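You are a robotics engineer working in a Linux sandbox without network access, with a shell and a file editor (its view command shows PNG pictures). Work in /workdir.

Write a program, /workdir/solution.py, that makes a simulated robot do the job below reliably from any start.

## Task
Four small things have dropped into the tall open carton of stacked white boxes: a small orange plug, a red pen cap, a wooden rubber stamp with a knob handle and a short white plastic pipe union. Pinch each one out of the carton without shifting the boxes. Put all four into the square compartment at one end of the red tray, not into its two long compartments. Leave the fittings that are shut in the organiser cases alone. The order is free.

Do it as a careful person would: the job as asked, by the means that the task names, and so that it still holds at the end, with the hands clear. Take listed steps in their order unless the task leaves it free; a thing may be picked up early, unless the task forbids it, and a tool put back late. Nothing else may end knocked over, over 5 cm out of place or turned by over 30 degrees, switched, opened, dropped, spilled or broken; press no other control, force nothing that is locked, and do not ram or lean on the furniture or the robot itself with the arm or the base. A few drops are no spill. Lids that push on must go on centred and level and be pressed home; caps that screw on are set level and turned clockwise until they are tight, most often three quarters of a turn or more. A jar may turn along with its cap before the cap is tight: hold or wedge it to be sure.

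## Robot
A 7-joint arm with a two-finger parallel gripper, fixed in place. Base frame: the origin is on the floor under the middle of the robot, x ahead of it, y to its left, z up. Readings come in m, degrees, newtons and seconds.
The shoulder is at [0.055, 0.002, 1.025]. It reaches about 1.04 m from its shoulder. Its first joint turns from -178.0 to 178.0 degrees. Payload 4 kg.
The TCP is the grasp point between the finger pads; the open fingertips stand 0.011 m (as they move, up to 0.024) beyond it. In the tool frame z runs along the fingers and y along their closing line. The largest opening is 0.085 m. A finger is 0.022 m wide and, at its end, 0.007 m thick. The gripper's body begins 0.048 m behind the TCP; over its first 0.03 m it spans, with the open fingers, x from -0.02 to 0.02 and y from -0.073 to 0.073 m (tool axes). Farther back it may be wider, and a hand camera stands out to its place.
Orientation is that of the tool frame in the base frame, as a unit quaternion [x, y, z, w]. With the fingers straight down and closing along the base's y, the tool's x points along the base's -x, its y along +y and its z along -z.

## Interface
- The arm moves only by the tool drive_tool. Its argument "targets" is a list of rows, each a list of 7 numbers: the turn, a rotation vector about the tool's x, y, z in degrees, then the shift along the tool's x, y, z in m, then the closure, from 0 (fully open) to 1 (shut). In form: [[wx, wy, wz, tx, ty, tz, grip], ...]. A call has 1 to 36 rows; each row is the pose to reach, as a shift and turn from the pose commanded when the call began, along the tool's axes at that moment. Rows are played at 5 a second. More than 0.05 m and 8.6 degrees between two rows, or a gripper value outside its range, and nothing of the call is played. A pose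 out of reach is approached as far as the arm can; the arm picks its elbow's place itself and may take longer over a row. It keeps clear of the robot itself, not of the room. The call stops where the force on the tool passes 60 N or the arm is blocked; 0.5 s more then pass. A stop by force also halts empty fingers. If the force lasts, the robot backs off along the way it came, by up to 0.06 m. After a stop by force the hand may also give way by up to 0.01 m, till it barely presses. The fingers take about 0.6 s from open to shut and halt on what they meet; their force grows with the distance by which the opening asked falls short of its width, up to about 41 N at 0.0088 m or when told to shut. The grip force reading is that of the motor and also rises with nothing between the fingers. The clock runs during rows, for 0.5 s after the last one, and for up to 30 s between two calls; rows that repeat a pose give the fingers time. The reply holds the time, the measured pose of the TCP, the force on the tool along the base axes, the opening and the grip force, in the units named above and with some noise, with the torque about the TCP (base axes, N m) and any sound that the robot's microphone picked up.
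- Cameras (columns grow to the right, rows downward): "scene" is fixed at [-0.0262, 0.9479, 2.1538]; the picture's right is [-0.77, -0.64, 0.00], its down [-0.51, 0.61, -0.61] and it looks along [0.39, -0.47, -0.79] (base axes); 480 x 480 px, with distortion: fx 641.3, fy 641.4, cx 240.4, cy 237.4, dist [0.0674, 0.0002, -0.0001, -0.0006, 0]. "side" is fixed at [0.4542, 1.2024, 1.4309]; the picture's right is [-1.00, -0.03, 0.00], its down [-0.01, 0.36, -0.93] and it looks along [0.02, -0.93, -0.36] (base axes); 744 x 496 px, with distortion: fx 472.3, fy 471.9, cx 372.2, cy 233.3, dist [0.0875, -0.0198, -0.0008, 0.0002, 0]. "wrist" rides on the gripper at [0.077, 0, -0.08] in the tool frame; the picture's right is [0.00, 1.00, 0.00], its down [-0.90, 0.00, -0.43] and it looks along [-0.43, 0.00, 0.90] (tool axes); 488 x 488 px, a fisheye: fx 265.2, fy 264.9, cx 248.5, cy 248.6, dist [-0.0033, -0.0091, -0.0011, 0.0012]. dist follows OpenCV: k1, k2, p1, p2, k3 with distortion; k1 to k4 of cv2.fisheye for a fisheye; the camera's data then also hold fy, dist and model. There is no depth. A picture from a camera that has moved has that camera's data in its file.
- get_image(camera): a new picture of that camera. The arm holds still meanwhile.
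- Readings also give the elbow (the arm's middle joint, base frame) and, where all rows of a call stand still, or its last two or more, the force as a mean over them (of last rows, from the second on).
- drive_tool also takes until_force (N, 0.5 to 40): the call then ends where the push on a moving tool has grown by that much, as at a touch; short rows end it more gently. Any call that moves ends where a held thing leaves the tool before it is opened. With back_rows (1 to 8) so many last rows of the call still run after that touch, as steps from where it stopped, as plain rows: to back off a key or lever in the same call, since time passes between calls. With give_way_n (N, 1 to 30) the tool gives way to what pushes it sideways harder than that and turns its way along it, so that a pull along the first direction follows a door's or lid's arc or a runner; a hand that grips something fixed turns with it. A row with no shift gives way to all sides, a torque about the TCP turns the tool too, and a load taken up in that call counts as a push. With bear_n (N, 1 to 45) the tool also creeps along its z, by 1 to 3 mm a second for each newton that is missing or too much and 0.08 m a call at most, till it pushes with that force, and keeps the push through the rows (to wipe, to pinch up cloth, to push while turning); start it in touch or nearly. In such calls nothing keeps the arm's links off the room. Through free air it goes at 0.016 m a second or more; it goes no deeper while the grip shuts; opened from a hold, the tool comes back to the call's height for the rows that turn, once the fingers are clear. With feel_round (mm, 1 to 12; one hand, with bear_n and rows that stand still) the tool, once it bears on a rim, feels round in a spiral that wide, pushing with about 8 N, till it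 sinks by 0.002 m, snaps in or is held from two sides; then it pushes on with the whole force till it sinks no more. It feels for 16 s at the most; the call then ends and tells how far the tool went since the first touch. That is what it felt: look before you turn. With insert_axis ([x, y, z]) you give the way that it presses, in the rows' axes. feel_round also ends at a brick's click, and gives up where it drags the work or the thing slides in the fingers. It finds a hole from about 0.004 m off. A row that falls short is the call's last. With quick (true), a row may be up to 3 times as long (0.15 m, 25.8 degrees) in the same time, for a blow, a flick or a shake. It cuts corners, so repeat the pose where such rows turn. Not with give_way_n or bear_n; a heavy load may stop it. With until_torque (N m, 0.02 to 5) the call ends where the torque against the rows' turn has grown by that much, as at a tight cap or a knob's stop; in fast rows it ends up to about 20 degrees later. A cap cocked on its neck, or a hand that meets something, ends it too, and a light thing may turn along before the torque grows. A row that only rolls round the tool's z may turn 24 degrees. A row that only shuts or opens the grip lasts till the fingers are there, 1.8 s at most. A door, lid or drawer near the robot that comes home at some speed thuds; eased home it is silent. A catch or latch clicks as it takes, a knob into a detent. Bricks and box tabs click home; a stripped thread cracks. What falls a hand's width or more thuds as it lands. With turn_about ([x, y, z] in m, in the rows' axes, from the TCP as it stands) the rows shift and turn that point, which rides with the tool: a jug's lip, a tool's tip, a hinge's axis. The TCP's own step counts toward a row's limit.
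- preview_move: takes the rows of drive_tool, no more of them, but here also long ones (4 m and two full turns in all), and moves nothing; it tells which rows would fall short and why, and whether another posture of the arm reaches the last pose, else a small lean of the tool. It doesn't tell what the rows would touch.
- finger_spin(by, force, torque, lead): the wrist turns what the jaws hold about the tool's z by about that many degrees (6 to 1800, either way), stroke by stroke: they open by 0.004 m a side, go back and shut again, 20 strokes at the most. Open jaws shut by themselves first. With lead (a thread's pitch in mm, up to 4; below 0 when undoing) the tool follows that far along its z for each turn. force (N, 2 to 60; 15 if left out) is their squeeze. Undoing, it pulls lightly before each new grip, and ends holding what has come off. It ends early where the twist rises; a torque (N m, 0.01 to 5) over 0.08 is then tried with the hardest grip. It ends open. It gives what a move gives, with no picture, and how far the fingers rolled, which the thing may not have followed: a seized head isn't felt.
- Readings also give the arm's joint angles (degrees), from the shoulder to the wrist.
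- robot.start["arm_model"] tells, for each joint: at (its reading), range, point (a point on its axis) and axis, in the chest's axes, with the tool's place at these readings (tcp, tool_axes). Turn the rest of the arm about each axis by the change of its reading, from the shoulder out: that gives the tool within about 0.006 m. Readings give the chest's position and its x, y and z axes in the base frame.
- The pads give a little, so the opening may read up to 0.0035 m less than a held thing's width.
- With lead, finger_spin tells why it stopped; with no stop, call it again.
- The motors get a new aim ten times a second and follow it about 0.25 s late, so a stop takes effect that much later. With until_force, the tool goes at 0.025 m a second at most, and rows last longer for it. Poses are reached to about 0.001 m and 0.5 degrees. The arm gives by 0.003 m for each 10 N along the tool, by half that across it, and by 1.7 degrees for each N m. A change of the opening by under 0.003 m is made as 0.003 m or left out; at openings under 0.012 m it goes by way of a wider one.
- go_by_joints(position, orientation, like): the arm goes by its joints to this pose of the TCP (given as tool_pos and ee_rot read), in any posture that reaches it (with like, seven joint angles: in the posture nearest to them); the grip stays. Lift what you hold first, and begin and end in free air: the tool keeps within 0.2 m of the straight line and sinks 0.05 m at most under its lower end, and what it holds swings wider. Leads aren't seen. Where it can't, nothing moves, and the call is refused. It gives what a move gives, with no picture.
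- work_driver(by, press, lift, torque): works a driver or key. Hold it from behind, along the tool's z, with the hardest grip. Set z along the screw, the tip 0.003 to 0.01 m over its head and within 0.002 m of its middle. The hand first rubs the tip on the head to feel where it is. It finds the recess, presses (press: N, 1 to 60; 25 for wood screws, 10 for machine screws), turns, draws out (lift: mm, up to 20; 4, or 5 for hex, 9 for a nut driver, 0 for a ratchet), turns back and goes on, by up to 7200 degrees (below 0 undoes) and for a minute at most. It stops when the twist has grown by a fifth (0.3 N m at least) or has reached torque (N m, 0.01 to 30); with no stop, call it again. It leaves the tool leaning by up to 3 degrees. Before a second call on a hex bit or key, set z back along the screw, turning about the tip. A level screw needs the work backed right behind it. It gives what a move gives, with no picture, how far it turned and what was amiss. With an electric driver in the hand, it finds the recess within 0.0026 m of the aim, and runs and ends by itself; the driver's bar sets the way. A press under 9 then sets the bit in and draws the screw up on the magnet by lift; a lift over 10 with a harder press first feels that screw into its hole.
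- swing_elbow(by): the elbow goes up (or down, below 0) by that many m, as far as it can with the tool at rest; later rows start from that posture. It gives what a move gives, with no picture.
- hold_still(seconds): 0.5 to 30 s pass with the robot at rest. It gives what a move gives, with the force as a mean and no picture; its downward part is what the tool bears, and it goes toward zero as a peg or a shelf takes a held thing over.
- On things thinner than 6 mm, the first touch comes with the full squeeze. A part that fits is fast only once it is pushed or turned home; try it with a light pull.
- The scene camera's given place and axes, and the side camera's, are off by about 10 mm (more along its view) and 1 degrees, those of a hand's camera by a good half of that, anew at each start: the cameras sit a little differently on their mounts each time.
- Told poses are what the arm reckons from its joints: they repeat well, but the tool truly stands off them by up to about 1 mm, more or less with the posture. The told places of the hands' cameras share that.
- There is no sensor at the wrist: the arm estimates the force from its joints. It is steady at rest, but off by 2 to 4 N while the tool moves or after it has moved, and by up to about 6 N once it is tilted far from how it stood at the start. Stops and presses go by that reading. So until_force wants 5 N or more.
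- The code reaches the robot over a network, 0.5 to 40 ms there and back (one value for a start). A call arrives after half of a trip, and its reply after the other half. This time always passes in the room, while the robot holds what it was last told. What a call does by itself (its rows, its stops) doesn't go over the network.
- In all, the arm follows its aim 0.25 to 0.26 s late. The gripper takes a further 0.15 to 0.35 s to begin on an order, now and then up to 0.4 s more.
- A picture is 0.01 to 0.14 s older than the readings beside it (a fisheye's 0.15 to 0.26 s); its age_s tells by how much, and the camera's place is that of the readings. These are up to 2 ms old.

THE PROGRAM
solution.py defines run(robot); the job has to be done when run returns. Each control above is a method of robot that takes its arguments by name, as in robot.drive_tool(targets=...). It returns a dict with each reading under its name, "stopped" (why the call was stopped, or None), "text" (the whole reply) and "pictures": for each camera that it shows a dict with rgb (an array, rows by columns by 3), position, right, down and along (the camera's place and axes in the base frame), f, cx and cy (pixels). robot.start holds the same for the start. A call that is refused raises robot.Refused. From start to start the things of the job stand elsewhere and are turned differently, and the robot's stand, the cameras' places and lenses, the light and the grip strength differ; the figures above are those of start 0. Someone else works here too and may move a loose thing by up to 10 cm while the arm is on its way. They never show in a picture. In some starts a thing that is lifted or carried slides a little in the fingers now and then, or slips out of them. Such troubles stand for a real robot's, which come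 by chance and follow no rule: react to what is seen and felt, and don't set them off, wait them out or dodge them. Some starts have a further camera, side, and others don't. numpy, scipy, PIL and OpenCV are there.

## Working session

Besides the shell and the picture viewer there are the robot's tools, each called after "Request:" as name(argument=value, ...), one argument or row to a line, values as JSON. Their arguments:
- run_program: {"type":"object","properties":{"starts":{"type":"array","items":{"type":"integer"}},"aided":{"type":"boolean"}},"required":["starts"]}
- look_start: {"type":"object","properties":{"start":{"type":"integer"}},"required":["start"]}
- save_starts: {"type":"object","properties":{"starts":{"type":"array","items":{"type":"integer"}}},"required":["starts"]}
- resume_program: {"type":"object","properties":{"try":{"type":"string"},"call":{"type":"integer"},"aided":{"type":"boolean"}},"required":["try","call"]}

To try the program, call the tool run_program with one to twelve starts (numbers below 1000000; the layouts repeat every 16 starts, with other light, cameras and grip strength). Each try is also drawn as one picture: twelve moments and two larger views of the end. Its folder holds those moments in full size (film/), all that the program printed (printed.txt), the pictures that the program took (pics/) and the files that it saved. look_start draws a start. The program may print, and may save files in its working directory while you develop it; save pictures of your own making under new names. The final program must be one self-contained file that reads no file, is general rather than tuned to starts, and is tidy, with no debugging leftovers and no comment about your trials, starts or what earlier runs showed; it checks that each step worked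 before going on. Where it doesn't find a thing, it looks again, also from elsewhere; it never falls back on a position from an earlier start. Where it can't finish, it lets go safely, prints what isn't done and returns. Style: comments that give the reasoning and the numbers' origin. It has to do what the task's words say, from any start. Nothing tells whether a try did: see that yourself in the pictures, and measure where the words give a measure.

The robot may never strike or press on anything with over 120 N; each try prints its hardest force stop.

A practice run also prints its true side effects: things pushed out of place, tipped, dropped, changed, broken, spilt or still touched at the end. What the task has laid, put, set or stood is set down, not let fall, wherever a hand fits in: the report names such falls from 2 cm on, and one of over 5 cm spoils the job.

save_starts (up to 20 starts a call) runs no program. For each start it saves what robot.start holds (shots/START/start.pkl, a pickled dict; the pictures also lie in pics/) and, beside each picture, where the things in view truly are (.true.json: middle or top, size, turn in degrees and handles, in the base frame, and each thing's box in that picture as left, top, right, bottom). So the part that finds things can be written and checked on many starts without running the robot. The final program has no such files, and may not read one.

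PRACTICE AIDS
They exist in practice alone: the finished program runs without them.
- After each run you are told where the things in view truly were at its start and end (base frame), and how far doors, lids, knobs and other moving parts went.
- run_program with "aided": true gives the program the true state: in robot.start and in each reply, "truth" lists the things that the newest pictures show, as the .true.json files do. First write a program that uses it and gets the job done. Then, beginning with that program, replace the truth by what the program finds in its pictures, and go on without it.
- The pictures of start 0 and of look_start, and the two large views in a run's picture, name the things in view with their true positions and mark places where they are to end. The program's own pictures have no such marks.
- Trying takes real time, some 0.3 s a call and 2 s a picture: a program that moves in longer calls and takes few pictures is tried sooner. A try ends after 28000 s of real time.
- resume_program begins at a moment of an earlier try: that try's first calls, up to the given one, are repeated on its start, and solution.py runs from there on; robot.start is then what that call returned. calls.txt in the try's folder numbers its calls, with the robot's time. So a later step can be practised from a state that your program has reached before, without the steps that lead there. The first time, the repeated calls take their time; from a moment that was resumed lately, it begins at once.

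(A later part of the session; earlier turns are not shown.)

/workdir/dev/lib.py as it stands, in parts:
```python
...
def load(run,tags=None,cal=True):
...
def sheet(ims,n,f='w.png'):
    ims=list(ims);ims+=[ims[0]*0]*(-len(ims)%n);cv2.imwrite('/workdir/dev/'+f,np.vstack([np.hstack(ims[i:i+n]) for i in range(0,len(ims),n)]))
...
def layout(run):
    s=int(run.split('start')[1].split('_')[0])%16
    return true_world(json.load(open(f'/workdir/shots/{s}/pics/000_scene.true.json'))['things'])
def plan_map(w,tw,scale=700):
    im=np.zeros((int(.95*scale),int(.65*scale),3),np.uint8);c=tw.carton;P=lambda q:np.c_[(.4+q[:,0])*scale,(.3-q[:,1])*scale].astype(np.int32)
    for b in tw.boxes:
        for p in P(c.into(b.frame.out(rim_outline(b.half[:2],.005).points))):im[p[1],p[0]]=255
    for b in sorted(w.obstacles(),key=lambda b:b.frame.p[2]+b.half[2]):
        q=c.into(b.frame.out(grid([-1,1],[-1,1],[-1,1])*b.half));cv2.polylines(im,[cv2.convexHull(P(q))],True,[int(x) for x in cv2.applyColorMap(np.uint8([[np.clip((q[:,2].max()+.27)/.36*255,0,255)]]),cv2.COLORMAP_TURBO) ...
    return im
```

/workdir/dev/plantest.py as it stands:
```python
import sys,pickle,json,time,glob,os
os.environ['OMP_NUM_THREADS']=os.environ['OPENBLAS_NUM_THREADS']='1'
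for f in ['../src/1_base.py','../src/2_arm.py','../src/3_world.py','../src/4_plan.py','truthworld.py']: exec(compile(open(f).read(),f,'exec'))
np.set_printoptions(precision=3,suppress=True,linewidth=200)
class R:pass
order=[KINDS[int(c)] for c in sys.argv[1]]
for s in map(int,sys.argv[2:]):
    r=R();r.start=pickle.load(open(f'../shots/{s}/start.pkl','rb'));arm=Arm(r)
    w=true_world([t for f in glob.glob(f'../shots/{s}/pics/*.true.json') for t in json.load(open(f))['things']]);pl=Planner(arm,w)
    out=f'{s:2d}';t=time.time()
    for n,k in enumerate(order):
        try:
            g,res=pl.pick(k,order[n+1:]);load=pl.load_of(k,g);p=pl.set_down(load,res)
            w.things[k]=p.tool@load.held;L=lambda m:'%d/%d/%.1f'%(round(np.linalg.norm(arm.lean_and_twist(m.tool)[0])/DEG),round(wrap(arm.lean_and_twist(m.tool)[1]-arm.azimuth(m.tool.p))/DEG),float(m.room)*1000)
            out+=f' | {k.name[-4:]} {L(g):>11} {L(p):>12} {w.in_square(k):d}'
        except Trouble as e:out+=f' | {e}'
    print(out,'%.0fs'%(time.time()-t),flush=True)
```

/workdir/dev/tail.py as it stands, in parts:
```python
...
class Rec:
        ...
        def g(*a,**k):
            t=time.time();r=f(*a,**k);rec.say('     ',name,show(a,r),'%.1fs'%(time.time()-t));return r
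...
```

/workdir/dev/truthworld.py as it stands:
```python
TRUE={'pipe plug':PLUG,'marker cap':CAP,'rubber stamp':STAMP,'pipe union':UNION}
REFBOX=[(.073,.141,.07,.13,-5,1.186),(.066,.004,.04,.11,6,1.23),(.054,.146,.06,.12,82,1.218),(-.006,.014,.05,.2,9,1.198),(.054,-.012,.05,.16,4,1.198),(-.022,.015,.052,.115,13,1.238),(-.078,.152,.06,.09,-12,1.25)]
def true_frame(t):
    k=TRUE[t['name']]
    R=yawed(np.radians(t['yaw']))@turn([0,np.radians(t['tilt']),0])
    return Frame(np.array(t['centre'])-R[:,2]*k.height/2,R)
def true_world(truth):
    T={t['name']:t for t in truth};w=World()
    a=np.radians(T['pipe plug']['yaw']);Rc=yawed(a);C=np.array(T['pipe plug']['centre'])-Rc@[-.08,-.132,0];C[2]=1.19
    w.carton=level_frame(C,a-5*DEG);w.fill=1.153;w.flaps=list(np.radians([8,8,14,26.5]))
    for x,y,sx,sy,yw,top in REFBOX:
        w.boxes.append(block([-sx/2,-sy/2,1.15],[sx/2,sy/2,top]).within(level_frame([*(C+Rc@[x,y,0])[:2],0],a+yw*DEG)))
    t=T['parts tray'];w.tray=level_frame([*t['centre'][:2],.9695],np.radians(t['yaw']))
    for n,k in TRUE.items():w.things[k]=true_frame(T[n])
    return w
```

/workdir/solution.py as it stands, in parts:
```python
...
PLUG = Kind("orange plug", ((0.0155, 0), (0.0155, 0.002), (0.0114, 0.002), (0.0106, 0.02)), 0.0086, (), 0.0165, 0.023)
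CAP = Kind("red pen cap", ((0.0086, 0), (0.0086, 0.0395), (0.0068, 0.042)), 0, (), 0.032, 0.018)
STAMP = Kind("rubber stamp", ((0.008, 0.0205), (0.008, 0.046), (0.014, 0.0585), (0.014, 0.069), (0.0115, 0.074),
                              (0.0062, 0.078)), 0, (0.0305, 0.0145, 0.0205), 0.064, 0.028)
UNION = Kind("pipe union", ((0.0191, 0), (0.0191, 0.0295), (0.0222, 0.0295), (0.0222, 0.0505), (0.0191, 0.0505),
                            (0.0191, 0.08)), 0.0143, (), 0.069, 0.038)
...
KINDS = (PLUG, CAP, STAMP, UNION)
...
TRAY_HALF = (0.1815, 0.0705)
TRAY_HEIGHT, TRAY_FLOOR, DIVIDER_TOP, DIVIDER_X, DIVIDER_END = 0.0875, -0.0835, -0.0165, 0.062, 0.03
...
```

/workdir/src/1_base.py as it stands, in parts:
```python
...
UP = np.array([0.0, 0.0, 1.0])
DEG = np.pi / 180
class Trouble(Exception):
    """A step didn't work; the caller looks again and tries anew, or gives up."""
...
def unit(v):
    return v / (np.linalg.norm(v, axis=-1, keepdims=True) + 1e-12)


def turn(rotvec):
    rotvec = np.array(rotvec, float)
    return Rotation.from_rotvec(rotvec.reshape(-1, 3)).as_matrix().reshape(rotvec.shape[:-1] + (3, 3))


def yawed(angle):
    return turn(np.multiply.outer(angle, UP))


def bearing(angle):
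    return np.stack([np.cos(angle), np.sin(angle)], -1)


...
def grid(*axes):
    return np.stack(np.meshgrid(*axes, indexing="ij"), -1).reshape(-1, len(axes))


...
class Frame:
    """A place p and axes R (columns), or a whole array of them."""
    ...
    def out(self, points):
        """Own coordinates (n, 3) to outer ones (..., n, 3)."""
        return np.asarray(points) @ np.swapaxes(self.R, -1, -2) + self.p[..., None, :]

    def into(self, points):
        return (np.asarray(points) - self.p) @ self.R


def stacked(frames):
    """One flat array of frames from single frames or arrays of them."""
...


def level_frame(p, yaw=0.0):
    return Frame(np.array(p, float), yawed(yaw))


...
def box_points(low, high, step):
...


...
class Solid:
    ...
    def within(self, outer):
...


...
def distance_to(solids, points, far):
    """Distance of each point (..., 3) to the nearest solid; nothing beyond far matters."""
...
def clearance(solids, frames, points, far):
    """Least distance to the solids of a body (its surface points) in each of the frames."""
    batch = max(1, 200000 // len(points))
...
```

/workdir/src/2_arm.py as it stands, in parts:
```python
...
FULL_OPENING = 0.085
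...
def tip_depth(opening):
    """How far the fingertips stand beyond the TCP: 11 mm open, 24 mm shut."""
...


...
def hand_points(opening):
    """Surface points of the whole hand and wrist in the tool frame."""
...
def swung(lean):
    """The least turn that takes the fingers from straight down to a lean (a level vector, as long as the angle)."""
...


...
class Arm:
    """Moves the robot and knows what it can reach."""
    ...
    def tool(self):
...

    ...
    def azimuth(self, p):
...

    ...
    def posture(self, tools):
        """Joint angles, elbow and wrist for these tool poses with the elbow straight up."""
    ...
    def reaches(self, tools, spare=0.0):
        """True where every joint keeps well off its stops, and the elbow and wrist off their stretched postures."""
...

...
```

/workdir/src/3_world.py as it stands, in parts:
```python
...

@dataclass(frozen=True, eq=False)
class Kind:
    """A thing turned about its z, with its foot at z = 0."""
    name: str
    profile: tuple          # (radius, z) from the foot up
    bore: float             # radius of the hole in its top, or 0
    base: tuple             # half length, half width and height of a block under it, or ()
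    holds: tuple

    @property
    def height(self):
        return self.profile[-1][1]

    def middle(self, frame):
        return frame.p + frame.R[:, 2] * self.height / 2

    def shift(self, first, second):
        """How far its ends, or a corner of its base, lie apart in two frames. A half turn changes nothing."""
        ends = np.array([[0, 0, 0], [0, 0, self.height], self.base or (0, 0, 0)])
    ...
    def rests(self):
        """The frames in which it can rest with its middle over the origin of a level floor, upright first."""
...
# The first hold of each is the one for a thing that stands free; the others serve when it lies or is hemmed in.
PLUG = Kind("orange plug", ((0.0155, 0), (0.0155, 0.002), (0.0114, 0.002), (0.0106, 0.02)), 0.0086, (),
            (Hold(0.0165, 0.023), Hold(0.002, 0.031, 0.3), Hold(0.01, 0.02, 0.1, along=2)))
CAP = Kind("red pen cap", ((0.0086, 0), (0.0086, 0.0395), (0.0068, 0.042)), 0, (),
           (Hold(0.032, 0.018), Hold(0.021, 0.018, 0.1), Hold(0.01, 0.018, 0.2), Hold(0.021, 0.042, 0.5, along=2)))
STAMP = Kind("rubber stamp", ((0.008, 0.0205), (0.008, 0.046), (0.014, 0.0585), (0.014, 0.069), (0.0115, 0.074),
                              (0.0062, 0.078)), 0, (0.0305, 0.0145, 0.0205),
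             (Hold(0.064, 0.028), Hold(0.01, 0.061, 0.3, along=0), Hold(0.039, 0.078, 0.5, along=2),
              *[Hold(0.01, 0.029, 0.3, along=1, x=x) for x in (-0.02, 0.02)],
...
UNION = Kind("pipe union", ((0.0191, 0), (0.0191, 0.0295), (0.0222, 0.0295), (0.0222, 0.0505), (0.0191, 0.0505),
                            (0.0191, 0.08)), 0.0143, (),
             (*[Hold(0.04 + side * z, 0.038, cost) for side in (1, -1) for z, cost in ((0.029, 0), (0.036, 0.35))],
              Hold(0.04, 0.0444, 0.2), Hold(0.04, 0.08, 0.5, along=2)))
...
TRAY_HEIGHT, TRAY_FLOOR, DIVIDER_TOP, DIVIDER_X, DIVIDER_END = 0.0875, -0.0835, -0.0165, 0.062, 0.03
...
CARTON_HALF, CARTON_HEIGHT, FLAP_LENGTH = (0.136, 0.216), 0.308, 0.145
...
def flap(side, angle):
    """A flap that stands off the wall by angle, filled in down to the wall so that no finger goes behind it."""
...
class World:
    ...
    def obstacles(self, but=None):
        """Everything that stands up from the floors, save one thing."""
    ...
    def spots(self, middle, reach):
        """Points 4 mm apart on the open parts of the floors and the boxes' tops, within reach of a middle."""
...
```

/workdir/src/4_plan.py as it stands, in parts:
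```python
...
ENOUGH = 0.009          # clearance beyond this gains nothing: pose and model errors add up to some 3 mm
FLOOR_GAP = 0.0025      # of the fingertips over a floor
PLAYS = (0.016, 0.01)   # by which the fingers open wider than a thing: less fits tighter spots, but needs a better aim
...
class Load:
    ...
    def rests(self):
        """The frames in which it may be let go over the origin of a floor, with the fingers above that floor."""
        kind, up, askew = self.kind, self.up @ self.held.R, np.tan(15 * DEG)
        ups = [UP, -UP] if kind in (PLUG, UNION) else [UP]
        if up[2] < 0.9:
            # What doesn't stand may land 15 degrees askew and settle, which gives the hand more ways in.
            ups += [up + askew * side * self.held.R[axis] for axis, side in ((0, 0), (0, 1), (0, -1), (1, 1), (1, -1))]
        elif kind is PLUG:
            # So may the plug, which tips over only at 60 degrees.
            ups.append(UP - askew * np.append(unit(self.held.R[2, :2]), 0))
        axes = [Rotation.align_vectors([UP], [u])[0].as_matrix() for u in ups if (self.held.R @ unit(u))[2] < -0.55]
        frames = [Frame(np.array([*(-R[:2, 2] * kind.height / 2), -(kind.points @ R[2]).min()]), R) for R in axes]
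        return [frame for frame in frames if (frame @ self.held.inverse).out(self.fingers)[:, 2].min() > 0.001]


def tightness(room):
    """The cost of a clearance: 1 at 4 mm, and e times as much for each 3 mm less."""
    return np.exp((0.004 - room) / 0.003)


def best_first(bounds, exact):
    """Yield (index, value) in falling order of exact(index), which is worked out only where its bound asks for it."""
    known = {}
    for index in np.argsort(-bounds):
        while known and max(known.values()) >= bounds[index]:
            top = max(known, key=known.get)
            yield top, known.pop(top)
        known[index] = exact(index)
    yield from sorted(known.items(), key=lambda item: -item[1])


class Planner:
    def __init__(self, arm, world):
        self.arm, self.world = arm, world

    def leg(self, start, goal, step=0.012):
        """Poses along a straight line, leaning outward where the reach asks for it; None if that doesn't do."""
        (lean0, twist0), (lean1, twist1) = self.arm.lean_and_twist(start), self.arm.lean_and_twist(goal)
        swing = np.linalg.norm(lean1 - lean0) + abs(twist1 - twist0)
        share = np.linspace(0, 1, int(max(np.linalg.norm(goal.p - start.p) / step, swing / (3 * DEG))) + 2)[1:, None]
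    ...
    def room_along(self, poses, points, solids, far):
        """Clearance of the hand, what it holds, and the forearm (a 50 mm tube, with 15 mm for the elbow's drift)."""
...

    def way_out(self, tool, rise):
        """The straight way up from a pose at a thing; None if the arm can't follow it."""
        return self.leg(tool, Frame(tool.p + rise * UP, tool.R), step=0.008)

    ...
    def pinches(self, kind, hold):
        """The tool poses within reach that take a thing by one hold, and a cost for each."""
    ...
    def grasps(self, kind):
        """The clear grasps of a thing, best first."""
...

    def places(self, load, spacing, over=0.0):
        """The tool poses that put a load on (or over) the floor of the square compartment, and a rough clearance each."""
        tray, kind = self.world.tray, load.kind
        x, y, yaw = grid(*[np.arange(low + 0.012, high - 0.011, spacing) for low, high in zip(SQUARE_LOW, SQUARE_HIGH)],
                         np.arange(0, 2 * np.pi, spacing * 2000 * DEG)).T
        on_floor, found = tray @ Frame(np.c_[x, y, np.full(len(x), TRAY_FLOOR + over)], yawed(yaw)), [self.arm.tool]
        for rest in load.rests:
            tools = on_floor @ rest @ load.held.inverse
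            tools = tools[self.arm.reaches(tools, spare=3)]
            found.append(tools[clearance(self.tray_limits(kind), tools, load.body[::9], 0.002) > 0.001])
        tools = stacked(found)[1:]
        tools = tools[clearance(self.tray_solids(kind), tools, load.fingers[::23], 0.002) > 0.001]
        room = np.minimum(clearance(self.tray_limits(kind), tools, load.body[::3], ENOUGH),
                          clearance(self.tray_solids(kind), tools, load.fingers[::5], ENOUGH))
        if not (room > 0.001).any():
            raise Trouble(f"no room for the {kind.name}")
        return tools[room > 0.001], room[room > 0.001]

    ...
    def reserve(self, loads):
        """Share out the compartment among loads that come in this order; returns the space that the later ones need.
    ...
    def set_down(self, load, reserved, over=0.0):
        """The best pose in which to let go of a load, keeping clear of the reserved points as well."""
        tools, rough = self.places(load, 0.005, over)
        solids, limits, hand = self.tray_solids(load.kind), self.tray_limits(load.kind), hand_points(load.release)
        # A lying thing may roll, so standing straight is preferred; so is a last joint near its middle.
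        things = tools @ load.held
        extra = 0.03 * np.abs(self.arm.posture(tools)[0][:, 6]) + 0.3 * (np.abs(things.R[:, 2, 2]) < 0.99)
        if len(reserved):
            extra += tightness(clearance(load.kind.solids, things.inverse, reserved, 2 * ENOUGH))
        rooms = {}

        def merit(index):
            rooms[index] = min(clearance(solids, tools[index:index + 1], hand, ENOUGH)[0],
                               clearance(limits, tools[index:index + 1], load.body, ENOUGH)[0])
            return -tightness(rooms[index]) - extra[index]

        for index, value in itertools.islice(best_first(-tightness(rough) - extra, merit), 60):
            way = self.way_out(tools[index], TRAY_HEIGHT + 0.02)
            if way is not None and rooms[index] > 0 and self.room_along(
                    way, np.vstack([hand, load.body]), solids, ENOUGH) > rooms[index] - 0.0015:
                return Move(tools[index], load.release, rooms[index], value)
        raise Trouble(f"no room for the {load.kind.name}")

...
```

View /workdir/dev/w.png

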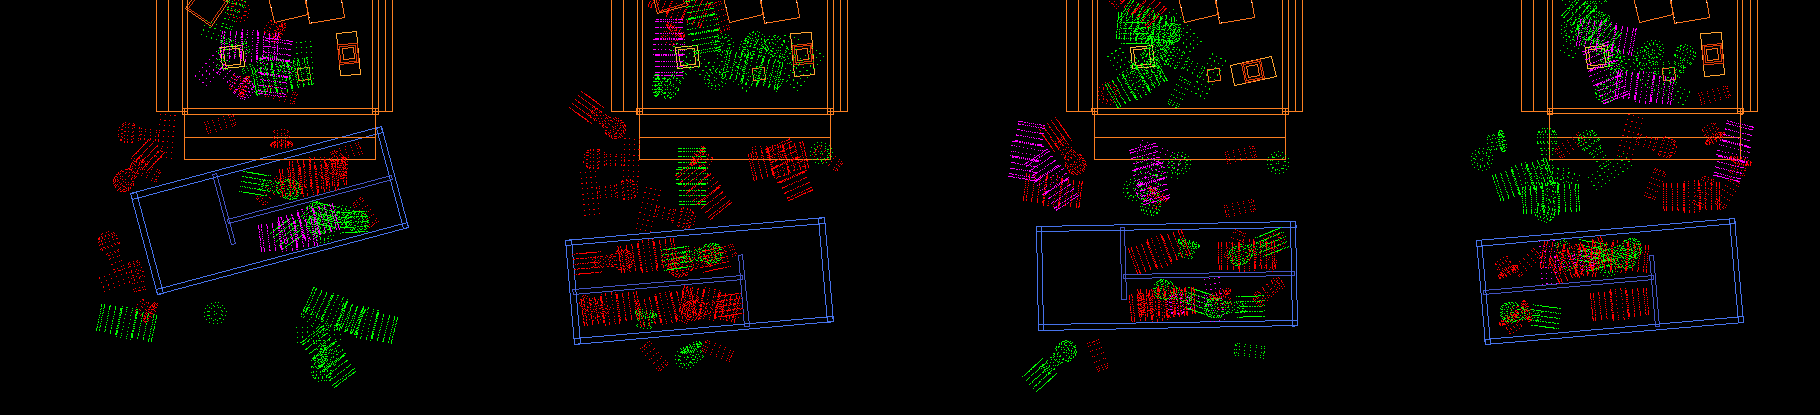

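```bash
cd /workdir/dev && cat > cases.py <<'E'
from lib import *
def cases(seed,reps,starts,kinds=KINDS,places=('carton','tray','bench')):
  for s in starts:
    class R:start=pickle.load(open(f'../shots/{s}/start.pkl','rb'))
    arm=Arm(R)
    for n,k in enumerate(KINDS):
      for pi,place in enumerate(('carton','tray','bench')):
        if k not in kinds or place not in places:continue
        for rep in range(reps):
            rng=np.random.default_rng([seed,s,n,pi,rep])
            w=layout(f'start{s}');pl=Planner(arm,w)
            for j,o in enumerate(KINDS[:n]):w.things[o]=w.tray@level_frame([*[(.105,.005),(.155,.045),(.13,-.045)][j],TRAY_FLOOR])
            del w.things[k];sp=w.spots((w.carton.p+w.tray.p)/2,.4);c=w.carton.into(sp);t=w.tray.into(sp)
            sp=sp[dict(carton=(sp[:,2]>1.1)&(sp[:,2]<1.16)&(c[:,1]<.03),tray=(np.abs(t[:,:2])<TRAY_HALF).all(1)&(t[:,0]<.06)&(sp[:,2]>.884),bench=(sp[:,2]<.883)&(c[:,0]<.14)&(c[:,0]>-.2)&(c[:,1]<-.25)&(c[:,1]>-.58))[place]]
            for _ in range(9999):
                ri=rng.integers(len(k.rests)) if k is PLUG else 1+(k is STAMP and rng.random()<.15)
                f=level_frame(sp[rng.integers(len(sp))],rng.uniform(0,7))@k.rests[ri]
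                if distance_to(w.obstacles(),f.out(k.points),.01).min()>0:break
            w.things[k]=f
            yield s,k,place,ri,pl
E
cat > t.py <<'E'
from cases import *
for s,k,place,ri,pl in cases(1,2,[1,2],kinds=(PLUG,CAP,UNION)):
    if next(pl.grasps(k),None):continue
    w=pl.world;f=w.things[k];fr=w.tray if place=='tray' else w.carton;out=[]
    for h in k.holds:
        tools,c=pl.pinches(k,h)
        if not len(tools):out.append('-');continue
        hp=hand_points(min(h.width+.01,.085));sol=w.obstacles(but=k);r=clearance(sol,tools,hp[::3],.01);i=r.argmax();d=distance_to(sol,tools[i].out(hp),.01)
        out.append(f'{len(tools)}:{r[i]*1000:.0f}@{np.round(hp[d.argmin()]*1000).astype(int).tolist()}')
    print(s,k.name[-4:],place,ri,np.round(fr.into(k.middle(f))[:2],3),round(np.degrees(np.arctan2(*(f.R[:,2]@fr.R)[1::-1]))),*out)
E
python t.py
```

```text
1 plug carton 0 [-0.023 -0.189] 0 279:-2@[11, -24, 23] - -
1 plug tray 2 [-0.073  0.051] 65 - 321:-3@[11, -20, 23] -
1 plug tray 1 [-0.13   0.023] -106 - - -
1 plug bench 2 [-0.197 -0.346] 165 - 199:-2@[43, -19, -274] -
1  cap carton 1 [-0.074 -0.188] -119 - - - 8:-4@[0, 34, -1]
1  cap tray 1 [-0.014  0.025] -56 126:-2@[-6, -22, 13] 124:-2@[14, 57, -50] 120:-2@[-14, -50, -35] 67:-3@[-12, 35, -37]
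1  cap tray 1 [-0.02  0.02] 20 63:-3@[-5, 53, -43] 63:-3@[14, 53, -43] 23:-3@[-11, -22, 24] 114:-2@[-6, -26, -11]
1  cap bench 1 [-0.089 -0.578] 103 - - - 14:-3@[-20, 41, -22]
1 nion tray 1 [-0.096 -0.04 ] 176 25:-4@[4, -33, -37] 48:-3@[-4, -36, -29] 96:-3@[-4, -25, -25] 96:-3@[20, -25, -25] 70:-3@[-12, -28, -26] -
1 nion tray 1 [-0.008 -0.037] -177 87:-3@[-8, -38, -3] 99:-3@[-8, -37, 3] 182:-3@[-8, -37, 10] 192:-3@[-8, -37, 10] 154:-4@[8, -40, -4] 122:0@[-14, -74, -36]
1 nion bench 1 [ 0.038 -0.272] -132 440:5@[87, -15, -77] 462:4@[-38, 28, -142] 504:-1@[-14, 56, -25] 517:-2@[-6, 32, 21] 476:2@[76, -47, -142] 155:1@[76, 31, -142]
2 plug carton 0 [-0.059 -0.013] 0 279:-13@[8, 30, 18] - -
2 plug bench 1 [-0.159 -0.343] 54 152:5@[-46, -10, -161] 144:-1@[-46, -10, -161] -
2  cap carton 1 [-0.081 -0.035] 44 2:-23@[-20, -23, -50] 6:-20@[30, 20, -64] 10:-17@[-59, 9, -76] 14:-21@[-5, 60, -41]
2  cap tray 1 [-0.014  0.024] -173 80:-3@[-5, -53, -43] 80:-3@[4, -53, -43] 79:-3@[-5, -53, -43] 164:2@[20, 41, -22]
2  cap tray 1 [0.034 0.035] 133 186:-2@[-20, -27, -26] 176:-1@[14, 43, -21] 162:-2@[-20, 14, -32] 70:-3@[8, -40, 16]
2  cap bench 1 [-0.196 -0.326] 178 13:-1@[-14, -60, -57] 18:1@[-14, -57, -50] 23:3@[-38, 28, -161] -
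2 nion bench 1 [-0.14  -0.285] -144 170:4@[-46, 10, -161] 182:4@[-46, 10, -161] 333:2@[-46, 10, -161] 348:3@[-5, 47, -161] 255:7@[99, -15, -77] 136:3@[76, 47, -156]
2 nion bench 1 [ 0.022 -0.347] 9 252:-3@[0, -38, 10] 254:-3@[-38, -28, -237] 231:-3@[11, -24, -5] 231:-3@[12, -33, -37] 229:-4@[-6, -35, 10] 184:8@[-46, -10, -161]
```

```bash
cd /workdir && cat > dev/ed.py <<'E'
def sub(f,a,b):
    f='/workdir/src/'+f;s=open(f).read();assert s.count(a)==1,(f,a,s.count(a));open(f,'w').write(s.replace(a,b))
def between(f,a,b,new):
    f='/workdir/src/'+f;s=open(f).read();i=s.index(a);j=s.index(b,i) if b else len(s);open(f,'w').write(s[:i]+new+s[j:])
E
cd dev; python - <<'E'
from ed import *
f='4_plan.py'
between(f,'''@dataclass(frozen=True, eq=False)
class Move:''','''    @property
    def release''','''@dataclass(frozen=True, eq=False)
class Load:
    """A thing in the fingers."""
    kind: Kind
    held: Frame             # its frame in the tool's
    width: float
    up: np.ndarray          # what was up where it rested, in its own axes

''')
sub(f,"kind, up, askew = self.kind, self.up @ self.held.R, np.tan(15 * DEG)","kind, up, askew = self.kind, self.up, np.tan(15 * DEG)")
sub(f,'def tightness','''@dataclass(frozen=True, eq=False)
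class Move:
    """A tool pose at a thing, with its clearance and its merit."""
    tool: Frame
    room: float
    merit: float


@dataclass(frozen=True, eq=False)
class Grasp(Move):
    load: Load
    span: float             # of the thing between the pads, before they turn it into line
    opening: float
    away: np.ndarray = None     # the step from here to where the hand is clear of the thing and what is round it


def tightness''')
between(f,'    def way_out(self','    def places(','''    def way_out(self, tool, step):
        """The straight way from a pose at a thing; None if the arm can't follow it."""
        return self.leg(tool, Frame(tool.p + step, tool.R), step=0.008)

    def lift(self, tool, points, kind, away):
        """The way out with a thing in the fingers, slanted a little if that draws it off what stands beside it."""
        solids, ways = self.world.obstacles(but=kind), []
        for slant in [np.zeros(2)] + [r * bearing(a) for r in (0.1, 0.25) for a in np.arange(8) * np.pi / 4]:
            way = self.way_out(tool, away + away[2] * np.append(slant, 0))
            if way is not None:
                ways.append((tightness(clearance(solids, way, points, ENOUGH)).mean() + 0.2 * np.hypot(*slant), way))
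        if not ways:
            raise Trouble("the arm can't lift from here")
        return min(ways, key=lambda item: item[0])[1]

    def pinches(self, kind, hold, loose):
        """The tool poses within reach that take a thing by one hold, its frames in them, and their costs.

        As a rule the pads shut square to the faces that they meet. A loose pinch may be off the middle, and askew
        so that it turns the thing into line.
        """
        thing = self.world.things[kind]
        axis, spot = thing.R[:, 2], thing.out([[hold.x, 0, hold.z]])[0]
        lean, heading, twist, aside = grid(
            np.r_[0.5, 7, 13:53:6 if loose else 3] * DEG, self.arm.azimuth(spot) + np.arange(36) * 10 * DEG,
            np.arange(0, 360, 12 if loose else 180) * DEG, [0, -0.006, 0.006] if loose else [0]).T
        fingers = swung(lean[:, None] * bearing(heading)) @ -UP
        line = np.cross(fingers, UP if abs(axis[2]) > 0.98 else axis) if hold.along is None else thing.R[:, hold.along]
        across = unit(np.cross(line, fingers))
        axes = np.stack([across, np.cross(fingers, across), fingers], -1) @ yawed(twist)
        closing = axes[..., 1]
        square = unit(closing - np.outer(closing @ axis, axis) if hold.along is None else np.outer(closing @ line, line))
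        skew = np.arccos(np.clip((closing * square).sum(1), -1, 1))
        # The spot lies 11 mm inside the tips, which is half a pad's width, or as little as 3 mm to spare the floor.
        offset = aside[:, None] * axes[..., 0] - (tip_depth(hold.width) - 0.011) * fingers
        floor = thing.out(kind.points)[:, 2].min() + (0.0025 if kind is PLUG and axis[2] > 0.9 else 0)
        tips = grid([-0.011, 0.011], np.array([-1, 1]) * (hold.width / 2 + 0.014), [tip_depth(hold.width - 0.003)])
        raised = np.maximum(floor + FLOOR_GAP - Frame(spot + offset, axes).out(tips)[..., 2].min(1), 0)
        offset += raised[:, None] * UP
        tools, off_middle = Frame(spot + offset, axes), np.abs((offset * axes[..., 0]).sum(1))
        usable = (self.arm.reaches(tools, spare=3) & (skew < (kind.slack if loose else 12 * DEG))
                  & (np.abs(closing[:, 2]) < 0.5) & (raised * -fingers[:, 2] < 0.008) & (off_middle < 0.007))
        squared = Frame(spot, turn(unit(np.cross(closing, square)) * skew[:, None])) @ Frame(offset, axes)
        # No wider part of the thing may come between the pads.
        pad = box_points([-0.011, hold.width / 2 + 0.001, -0.015], [0.011, hold.width / 2 + 0.002, tips[0, 2]], 0.0025)
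        usable[usable] = clearance(kind.solids, thing.inverse @ squared[usable], np.vstack([pad, pad * [1, -1, 1]]), 0.002) > 0
        # Better a hand that stands straight, with its last joint near the middle and its camera on the upper side.
        costs = (hold.cost + 0.3 * lean + 0.05 * np.abs(self.arm.posture(tools)[0][:, 6]) + 0.5 * np.maximum(-axes[:, 2, 0], 0)
                 + 50 * (raised + off_middle) + 2 * skew)
        return tools[usable], squared[usable].inverse @ thing, costs[usable]

    def grasps(self, kind, loose=False):
        """The clear grasps of a thing, best first."""
        thing, solids, choices = self.world.things[kind], self.world.obstacles(but=kind), []
        own = [solid.within(thing) for solid in kind.solids]
        for hold in kind.holds:
            tools, held, costs = self.pinches(kind, hold, loose)
            x, y, z = np.abs(np.moveaxis((tools.inverse @ thing).out(kind.points) + [0, 0, 1], -1, 0))
            between = (x < 0.012) & (z < 1 + tip_depth(hold.width))
            spans = np.maximum(np.ceil((y * between).max(1, initial=0) * 1000 - 0.5) / 500, hold.width)
            for span, play in itertools.product(np.unique(spans[spans < FULL_OPENING - 0.004]), PLAYS):
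                opening, rough = min(span + play, FULL_OPENING), np.where(spans == span, ENOUGH, 0)
                for every in (41, 5):
                    rough[rough > 0.001] = clearance(solids, tools[rough > 0.001], hand_points(opening)[::every], ENOUGH)
                choices += [Grasp(tools[i], rough[i], -costs[i] - tightness((opening - span) / 2),
                                  Load(kind, held[i], hold.width, thing.R[2]), span, opening)
                            for i in np.flatnonzero(rough > 0.001)]

        def merit(index):
            """The hand comes straight down if it can, or else along its fingers, as under a flap."""
            grasp, hand = choices[index], hand_points(choices[index].opening)
            if clearance(solids + own, stacked([grasp.tool]), hand, ENOUGH)[0] < 0.0005:
                return -np.inf
            rise, back = self.clear_height(kind) - grasp.tool.p[2], grasp.tool.R[:, 2] / grasp.tool.R[2, 2]
            for away in (rise * UP, rise * back, rise * (2 * back - UP)):
                way = self.way_out(grasp.tool, away)
                if way is not None and clearance(own, way, hand, ENOUGH).min() > 0.0005:
                    room = self.room_along(stacked([grasp.tool, way]), hand, solids, ENOUGH)
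                    if room > max(0.001, grasp.room / 2):
                        choices[index] = replace(grasp, room=room, merit=grasp.merit - tightness(room), away=away)
                        return choices[index].merit
            return -np.inf

        bounds = np.array([grasp.merit - tightness(grasp.room) for grasp in choices])
        for index, value in best_first(bounds, merit, 400):
            if value > -np.inf:
                yield choices[index]

    def clear_height(self, kind):
        """Where the TCP has the fingertips clear of a thing and of the rim round it."""
        thing = self.world.things[kind]
        top = thing.out(kind.points)[:, 2].max()
        for rim, half in ((self.world.carton, CARTON_HALF), (self.world.tray, TRAY_HALF)):
            if (np.abs(rim.into(thing.p)[:2]) < np.array(half) + 0.03).all() and thing.p[2] > rim.p[2] - 0.1:
                top = max(top, rim.p[2])
        return top + 0.045

''')
between(f,'def best_first','class Planner','''def best_first(bounds, exact, most):
    """Yield (index, value) in falling order of exact(index), which is worked out only where its bound asks for it."""
    known = {}
    for index in np.argsort(-bounds)[:most]:
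        while known and max(known.values()) >= bounds[index]:
            top = max(known, key=known.get)
            yield top, known.pop(top)
        known[index] = exact(index)
    yield from sorted(known.items(), key=lambda item: -item[1])


''')
between(f,'        for index, value in itertools.islice(best_first(-tightness(rough)',None,'''        for index, value in itertools.islice(best_first(-tightness(rough) - extra, merit, 1000), 40):
            way = self.way_out(tools[index], (TRAY_HEIGHT + 0.02) * UP) if rooms[index] > 0 else None
            if way is not None and self.room_along(way, np.vstack([hand, load.body]), solids, ENOUGH) > rooms[index] - 0.0015:
                return Move(tools[index], rooms[index], value)
        raise Trouble(f"no room for the {load.kind.name}")

    def pick(self, kind, later, loose=False, over=0.0):
        """The best grasp that also lets the hand into the compartment, and the space to keep for the later kinds."""
        coming = [grasp.load for other in later for grasp in itertools.islice(self.grasps(other), 1)]
        best, total, reserved, tried = None, -np.inf, None, set()
        for grasp in self.grasps(kind, loose):
            if len(tried) >= (10 if best else 25) or total > grasp.merit - 0.6:
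                break
            # Grasps that hold a thing alike allow the same set-downs.
            held = grasp.load.held
            likeness = (grasp.load.width, *np.round(np.r_[held.R @ grasp.load.up * (20 if best else 6),
                                                          np.abs(held.R[:, 0 if kind.base else 2]) * 3,
                                                          np.abs(kind.middle(held)) * 60]))
            if likeness in tried:
                continue
            tried.add(likeness)
            try:
                reserved = self.reserve([grasp.load] + coming) if reserved is None else reserved
                merit = grasp.merit + self.set_down(grasp.load, reserved, over).merit
            except Trouble:
                continue
            if merit > total:
                best, total = grasp, merit
        if best is None:
            raise Trouble(f"no room for the {kind.name}" if tried else f"no clear grasp for the {kind.name}")
        return best, reserved
''')
f='3_world.py'
sub(f,"    holds: tuple\n","    slack: float            # by how much the pads may turn it; the longer it is, the more room that takes\n    holds: tuple\n")
sub(f,"0.0086, (),\n","0.0086, (), 46 * DEG,\n");sub(f,"(0.0068, 0.042)), 0, (),\n","(0.0068, 0.042)), 0, (), 46 * DEG,\n")
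sub(f,"(0.0305, 0.0145, 0.0205),\n","(0.0305, 0.0145, 0.0205), 25 * DEG,\n");sub(f,"0.0143, (),\n","0.0143, (), 25 * DEG,\n")
E
sed -i 's/load=pl.load_of(k,g)/load=g.load/' plantest.py
cat > lying.py <<'E'
from cases import *
import collections
res=collections.defaultdict(list);ims={};t0=time.time();worst=0
for s,k,place,ri,pl in cases(int(sys.argv[1]),int(sys.argv[2]),list(map(int,sys.argv[3:]))):
    w=pl.world
    if s not in ims:w0=layout(f'start{s}');ims[s]=plan_map(w0,w0)
    t=time.time();r=''
    for tag,kw in(('',{}),('l',dict(loose=True)),('o',dict(loose=True,over=.024))):
        if r=='G' and tag=='o':break
        try:g,_=pl.pick(k,[],**kw);r=tag+f'{float(g.room)*1000:.0f}';break
        except Trouble as e:r='G' if 'grasp' in str(e) else 'R'
    res[k.name,place].append(r);worst=max(worst,time.time()-t)
    for q in w.carton.into(w.things[k].out(k.points)):ims[s][int((.3-q[1])*700),int((.4+q[0])*700)]={'G':(0,0,255),'R':(255,0,255)}.get(r,(0,255,0))
for k in res:print(k,*res[k])
print(time.time()-t0,worst);sheet([im[250:] for im in ims.values()],4,f'w{sys.argv[3]}.png')
E
(python lying.py 1 4 0 1 > a.txt &  python lying.py 1 4 2 7; wait; cat a.txt)
```

```text
('orange plug', 'carton') G 9 8 G 4 l5 6 1
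('orange plug', 'tray') 1 7 l2 l3 2 6 l2 9
('orange plug', 'bench') 9 l6 9 7 l1 7 l8 9
('red pen cap', 'carton') 9 G G 6 l6 9 9 7
('red pen cap', 'tray') l4 l4 G l9 G l8 l7 4
('red pen cap', 'bench') l2 l5 6 G l4 l4 G l6
('rubber stamp', 'carton') 8 9 8 9 9 9 8 9
('rubber stamp', 'tray') G 9 9 7 7 9 G 9
('rubber stamp', 'bench') o6 7 6 6 1 9 9 9
('pipe union', 'carton') l9 o9 o9 o9 o9 o8 l8 6
('pipe union', 'tray') o5 o5 o6 G o3 G o5 G
('pipe union', 'bench') G G o3 o4 9 9 o7 9
291.97921919822693 18.28919506072998
('orange plug', 'carton') 5 9 4 2 l3 9 l3 6
('orange plug', 'tray') G l4 G 4 l8 G l9 l1
('orange plug', 'bench') G 9 G 9 G 4 5 9
('red pen cap', 'carton') G G 3 G l5 5 G l9
('red pen cap', 'tray') G G G 2 l7 l4 G G
('red pen cap', 'bench') 9 G 1 G l9 8 G G
('rubber stamp', 'carton') 8 9 9 9 9 9 8 9
('rubber stamp', 'tray') G G 9 5 l9 6 l9 l9
('rubber stamp', 'bench') 9 9 9 9 3 G 2 8
('pipe union', 'carton') o9 o9 o9 8 o9 o9 o9 5
('pipe union', 'tray') o9 G o7 o3 G G G G
('pipe union', 'bench') G o9 o9 o9 o9 o2 o7 o8
306.9593584537506 22.031421899795532
```

```bash
cd /workdir/dev && cat > t.py <<'E'
from cases import *
if sys.argv[1]=='u':
  for s,k,place,ri,pl in cases(1,4,[2,0],kinds=(UNION,),places=('carton',)):
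    G=list(pl.grasps(k));st=[g for g in G if any(abs(r.R[2,2])>.99 for r in g.load.rests)];out=[]
    for g in st[::max(1,len(st)//6)]:
        try:m=pl.set_down(g.load,np.zeros((0,3)));r='%.1f'%(m.room*1000)
        except Trouble:r='R'
        out.append(f'{np.degrees(np.arccos(-g.tool.R[2,2])):.0f}/{g.load.width}/{k.middle(g.load.held)[2]:.3f}:{r}')
    print(s,len(G),len(st),*out)
else:
  for s,k,place,ri,pl in cases(1,4,[2,7],kinds=(PLUG,CAP)):
    if next(pl.grasps(k,True),None):continue
    w=pl.world;f=w.things[k];fr=w.tray if place=='tray' else w.carton;out=[]
    for h in k.holds:
        tools,_,c=pl.pinches(k,h,True)
        if not len(tools):out.append('-');continue
        hp=hand_points(min(h.width+.01,.085));sol=w.obstacles(but=k);r=clearance(sol,tools,hp[::3],.01);i=r.argmax();d=distance_to(sol,tools[i].out(hp),.01)
        out.append(f'{len(tools)}:{r[i]*1000:.0f}@{np.round(hp[d.argmin()]*1000).astype(int).tolist()}')
    print(s,k.name[-4:],place,ri,np.round(fr.into(k.middle(f))[:2],3),round(np.degrees(np.arctan2(*(f.R[:,2]@fr.R)[1::-1]))),*out)
E
(python t.py u > a.txt &  python t.py p; wait; cat a.txt)
```

```text
2 plug carton 0 [-0.059 -0.013] 0 775:-12@[8, 30, 18] - -
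2 plug carton 0 [ 0.111 -0.122] 0 6998:-1@[0, -24, 23] - -
2  cap carton 1 [-0.081 -0.035] 44 14:-5@[-20, -10, -56] 21:-5@[-30, 20, -64] 28:-2@[14, 53, -43] 4:-3@[14, 57, -25]
2  cap carton 1 [-0.098 -0.032] 26 7:-4@[-30, 10, -64] 8:-1@[-59, 18, -76] 9:-3@[-59, 18, -76] 8:-4@[0, -40, 9]
2  cap tray 1 [ 0.034 -0.029] 110 2870:-1@[-14, -33, -31] 2858:-1@[14, 53, -43] 2852:-2@[-12, -26, -34] 1125:-3@[12, 30, -18]
2  cap bench 1 [-0.186 -0.265] -50 438:6@[-5, 47, -161] 387:7@[-5, -47, -180] 315:9@[-38, -28, -161] 114:-1@[-38, 28, -218]
7  cap tray 1 [0.028 0.04 ] 86 1858:1@[-20, 28, -18] 1856:2@[-14, 37, -20] 1862:2@[-14, 37, -20] 1922:-3@[20, 30, -18]
7  cap bench 1 [ 0.054 -0.254] -153 2328:1@[-38, 28, -180] 2291:-3@[-46, -10, -161] 2290:2@[-23, 41, -180] 1649:1@[-11, -34, 21]
2 388 60 34/0.038/0.028:0.0 37/0.0444/0.011:R 34/0.0444/0.011:R 40/0.038/0.035:4.1 43/0.038/0.037:4.3 46/0.0444/0.012:R
2 381 40 37/0.038/0.029:R 37/0.0444/0.011:R 43/0.0444/0.011:R 40/0.038/0.030:1.4 40/0.0444/0.013:R 37/0.0444/0.012:R 52/0.0444/0.012:R
2 399 0
2 391 0
0 145 2 37/0.0444/0.014:R 37/0.0444/0.014:R
0 384 6 37/0.0444/0.012:R 34/0.0444/0.011:R 40/0.0444/0.012:R 37/0.0444/0.012:R 37/0.0444/0.011:R 34/0.0444/0.011:R
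0 394 0
0 117 29 37/0.038/0.031:1.1 37/0.038/0.035:1.1 40/0.038/0.032:1.1 40/0.038/0.030:0.4 40/0.038/0.037:2.3 34/0.038/0.032:1.2 34/0.038/0.028:0.7 49/0.0444/0.012:R
```

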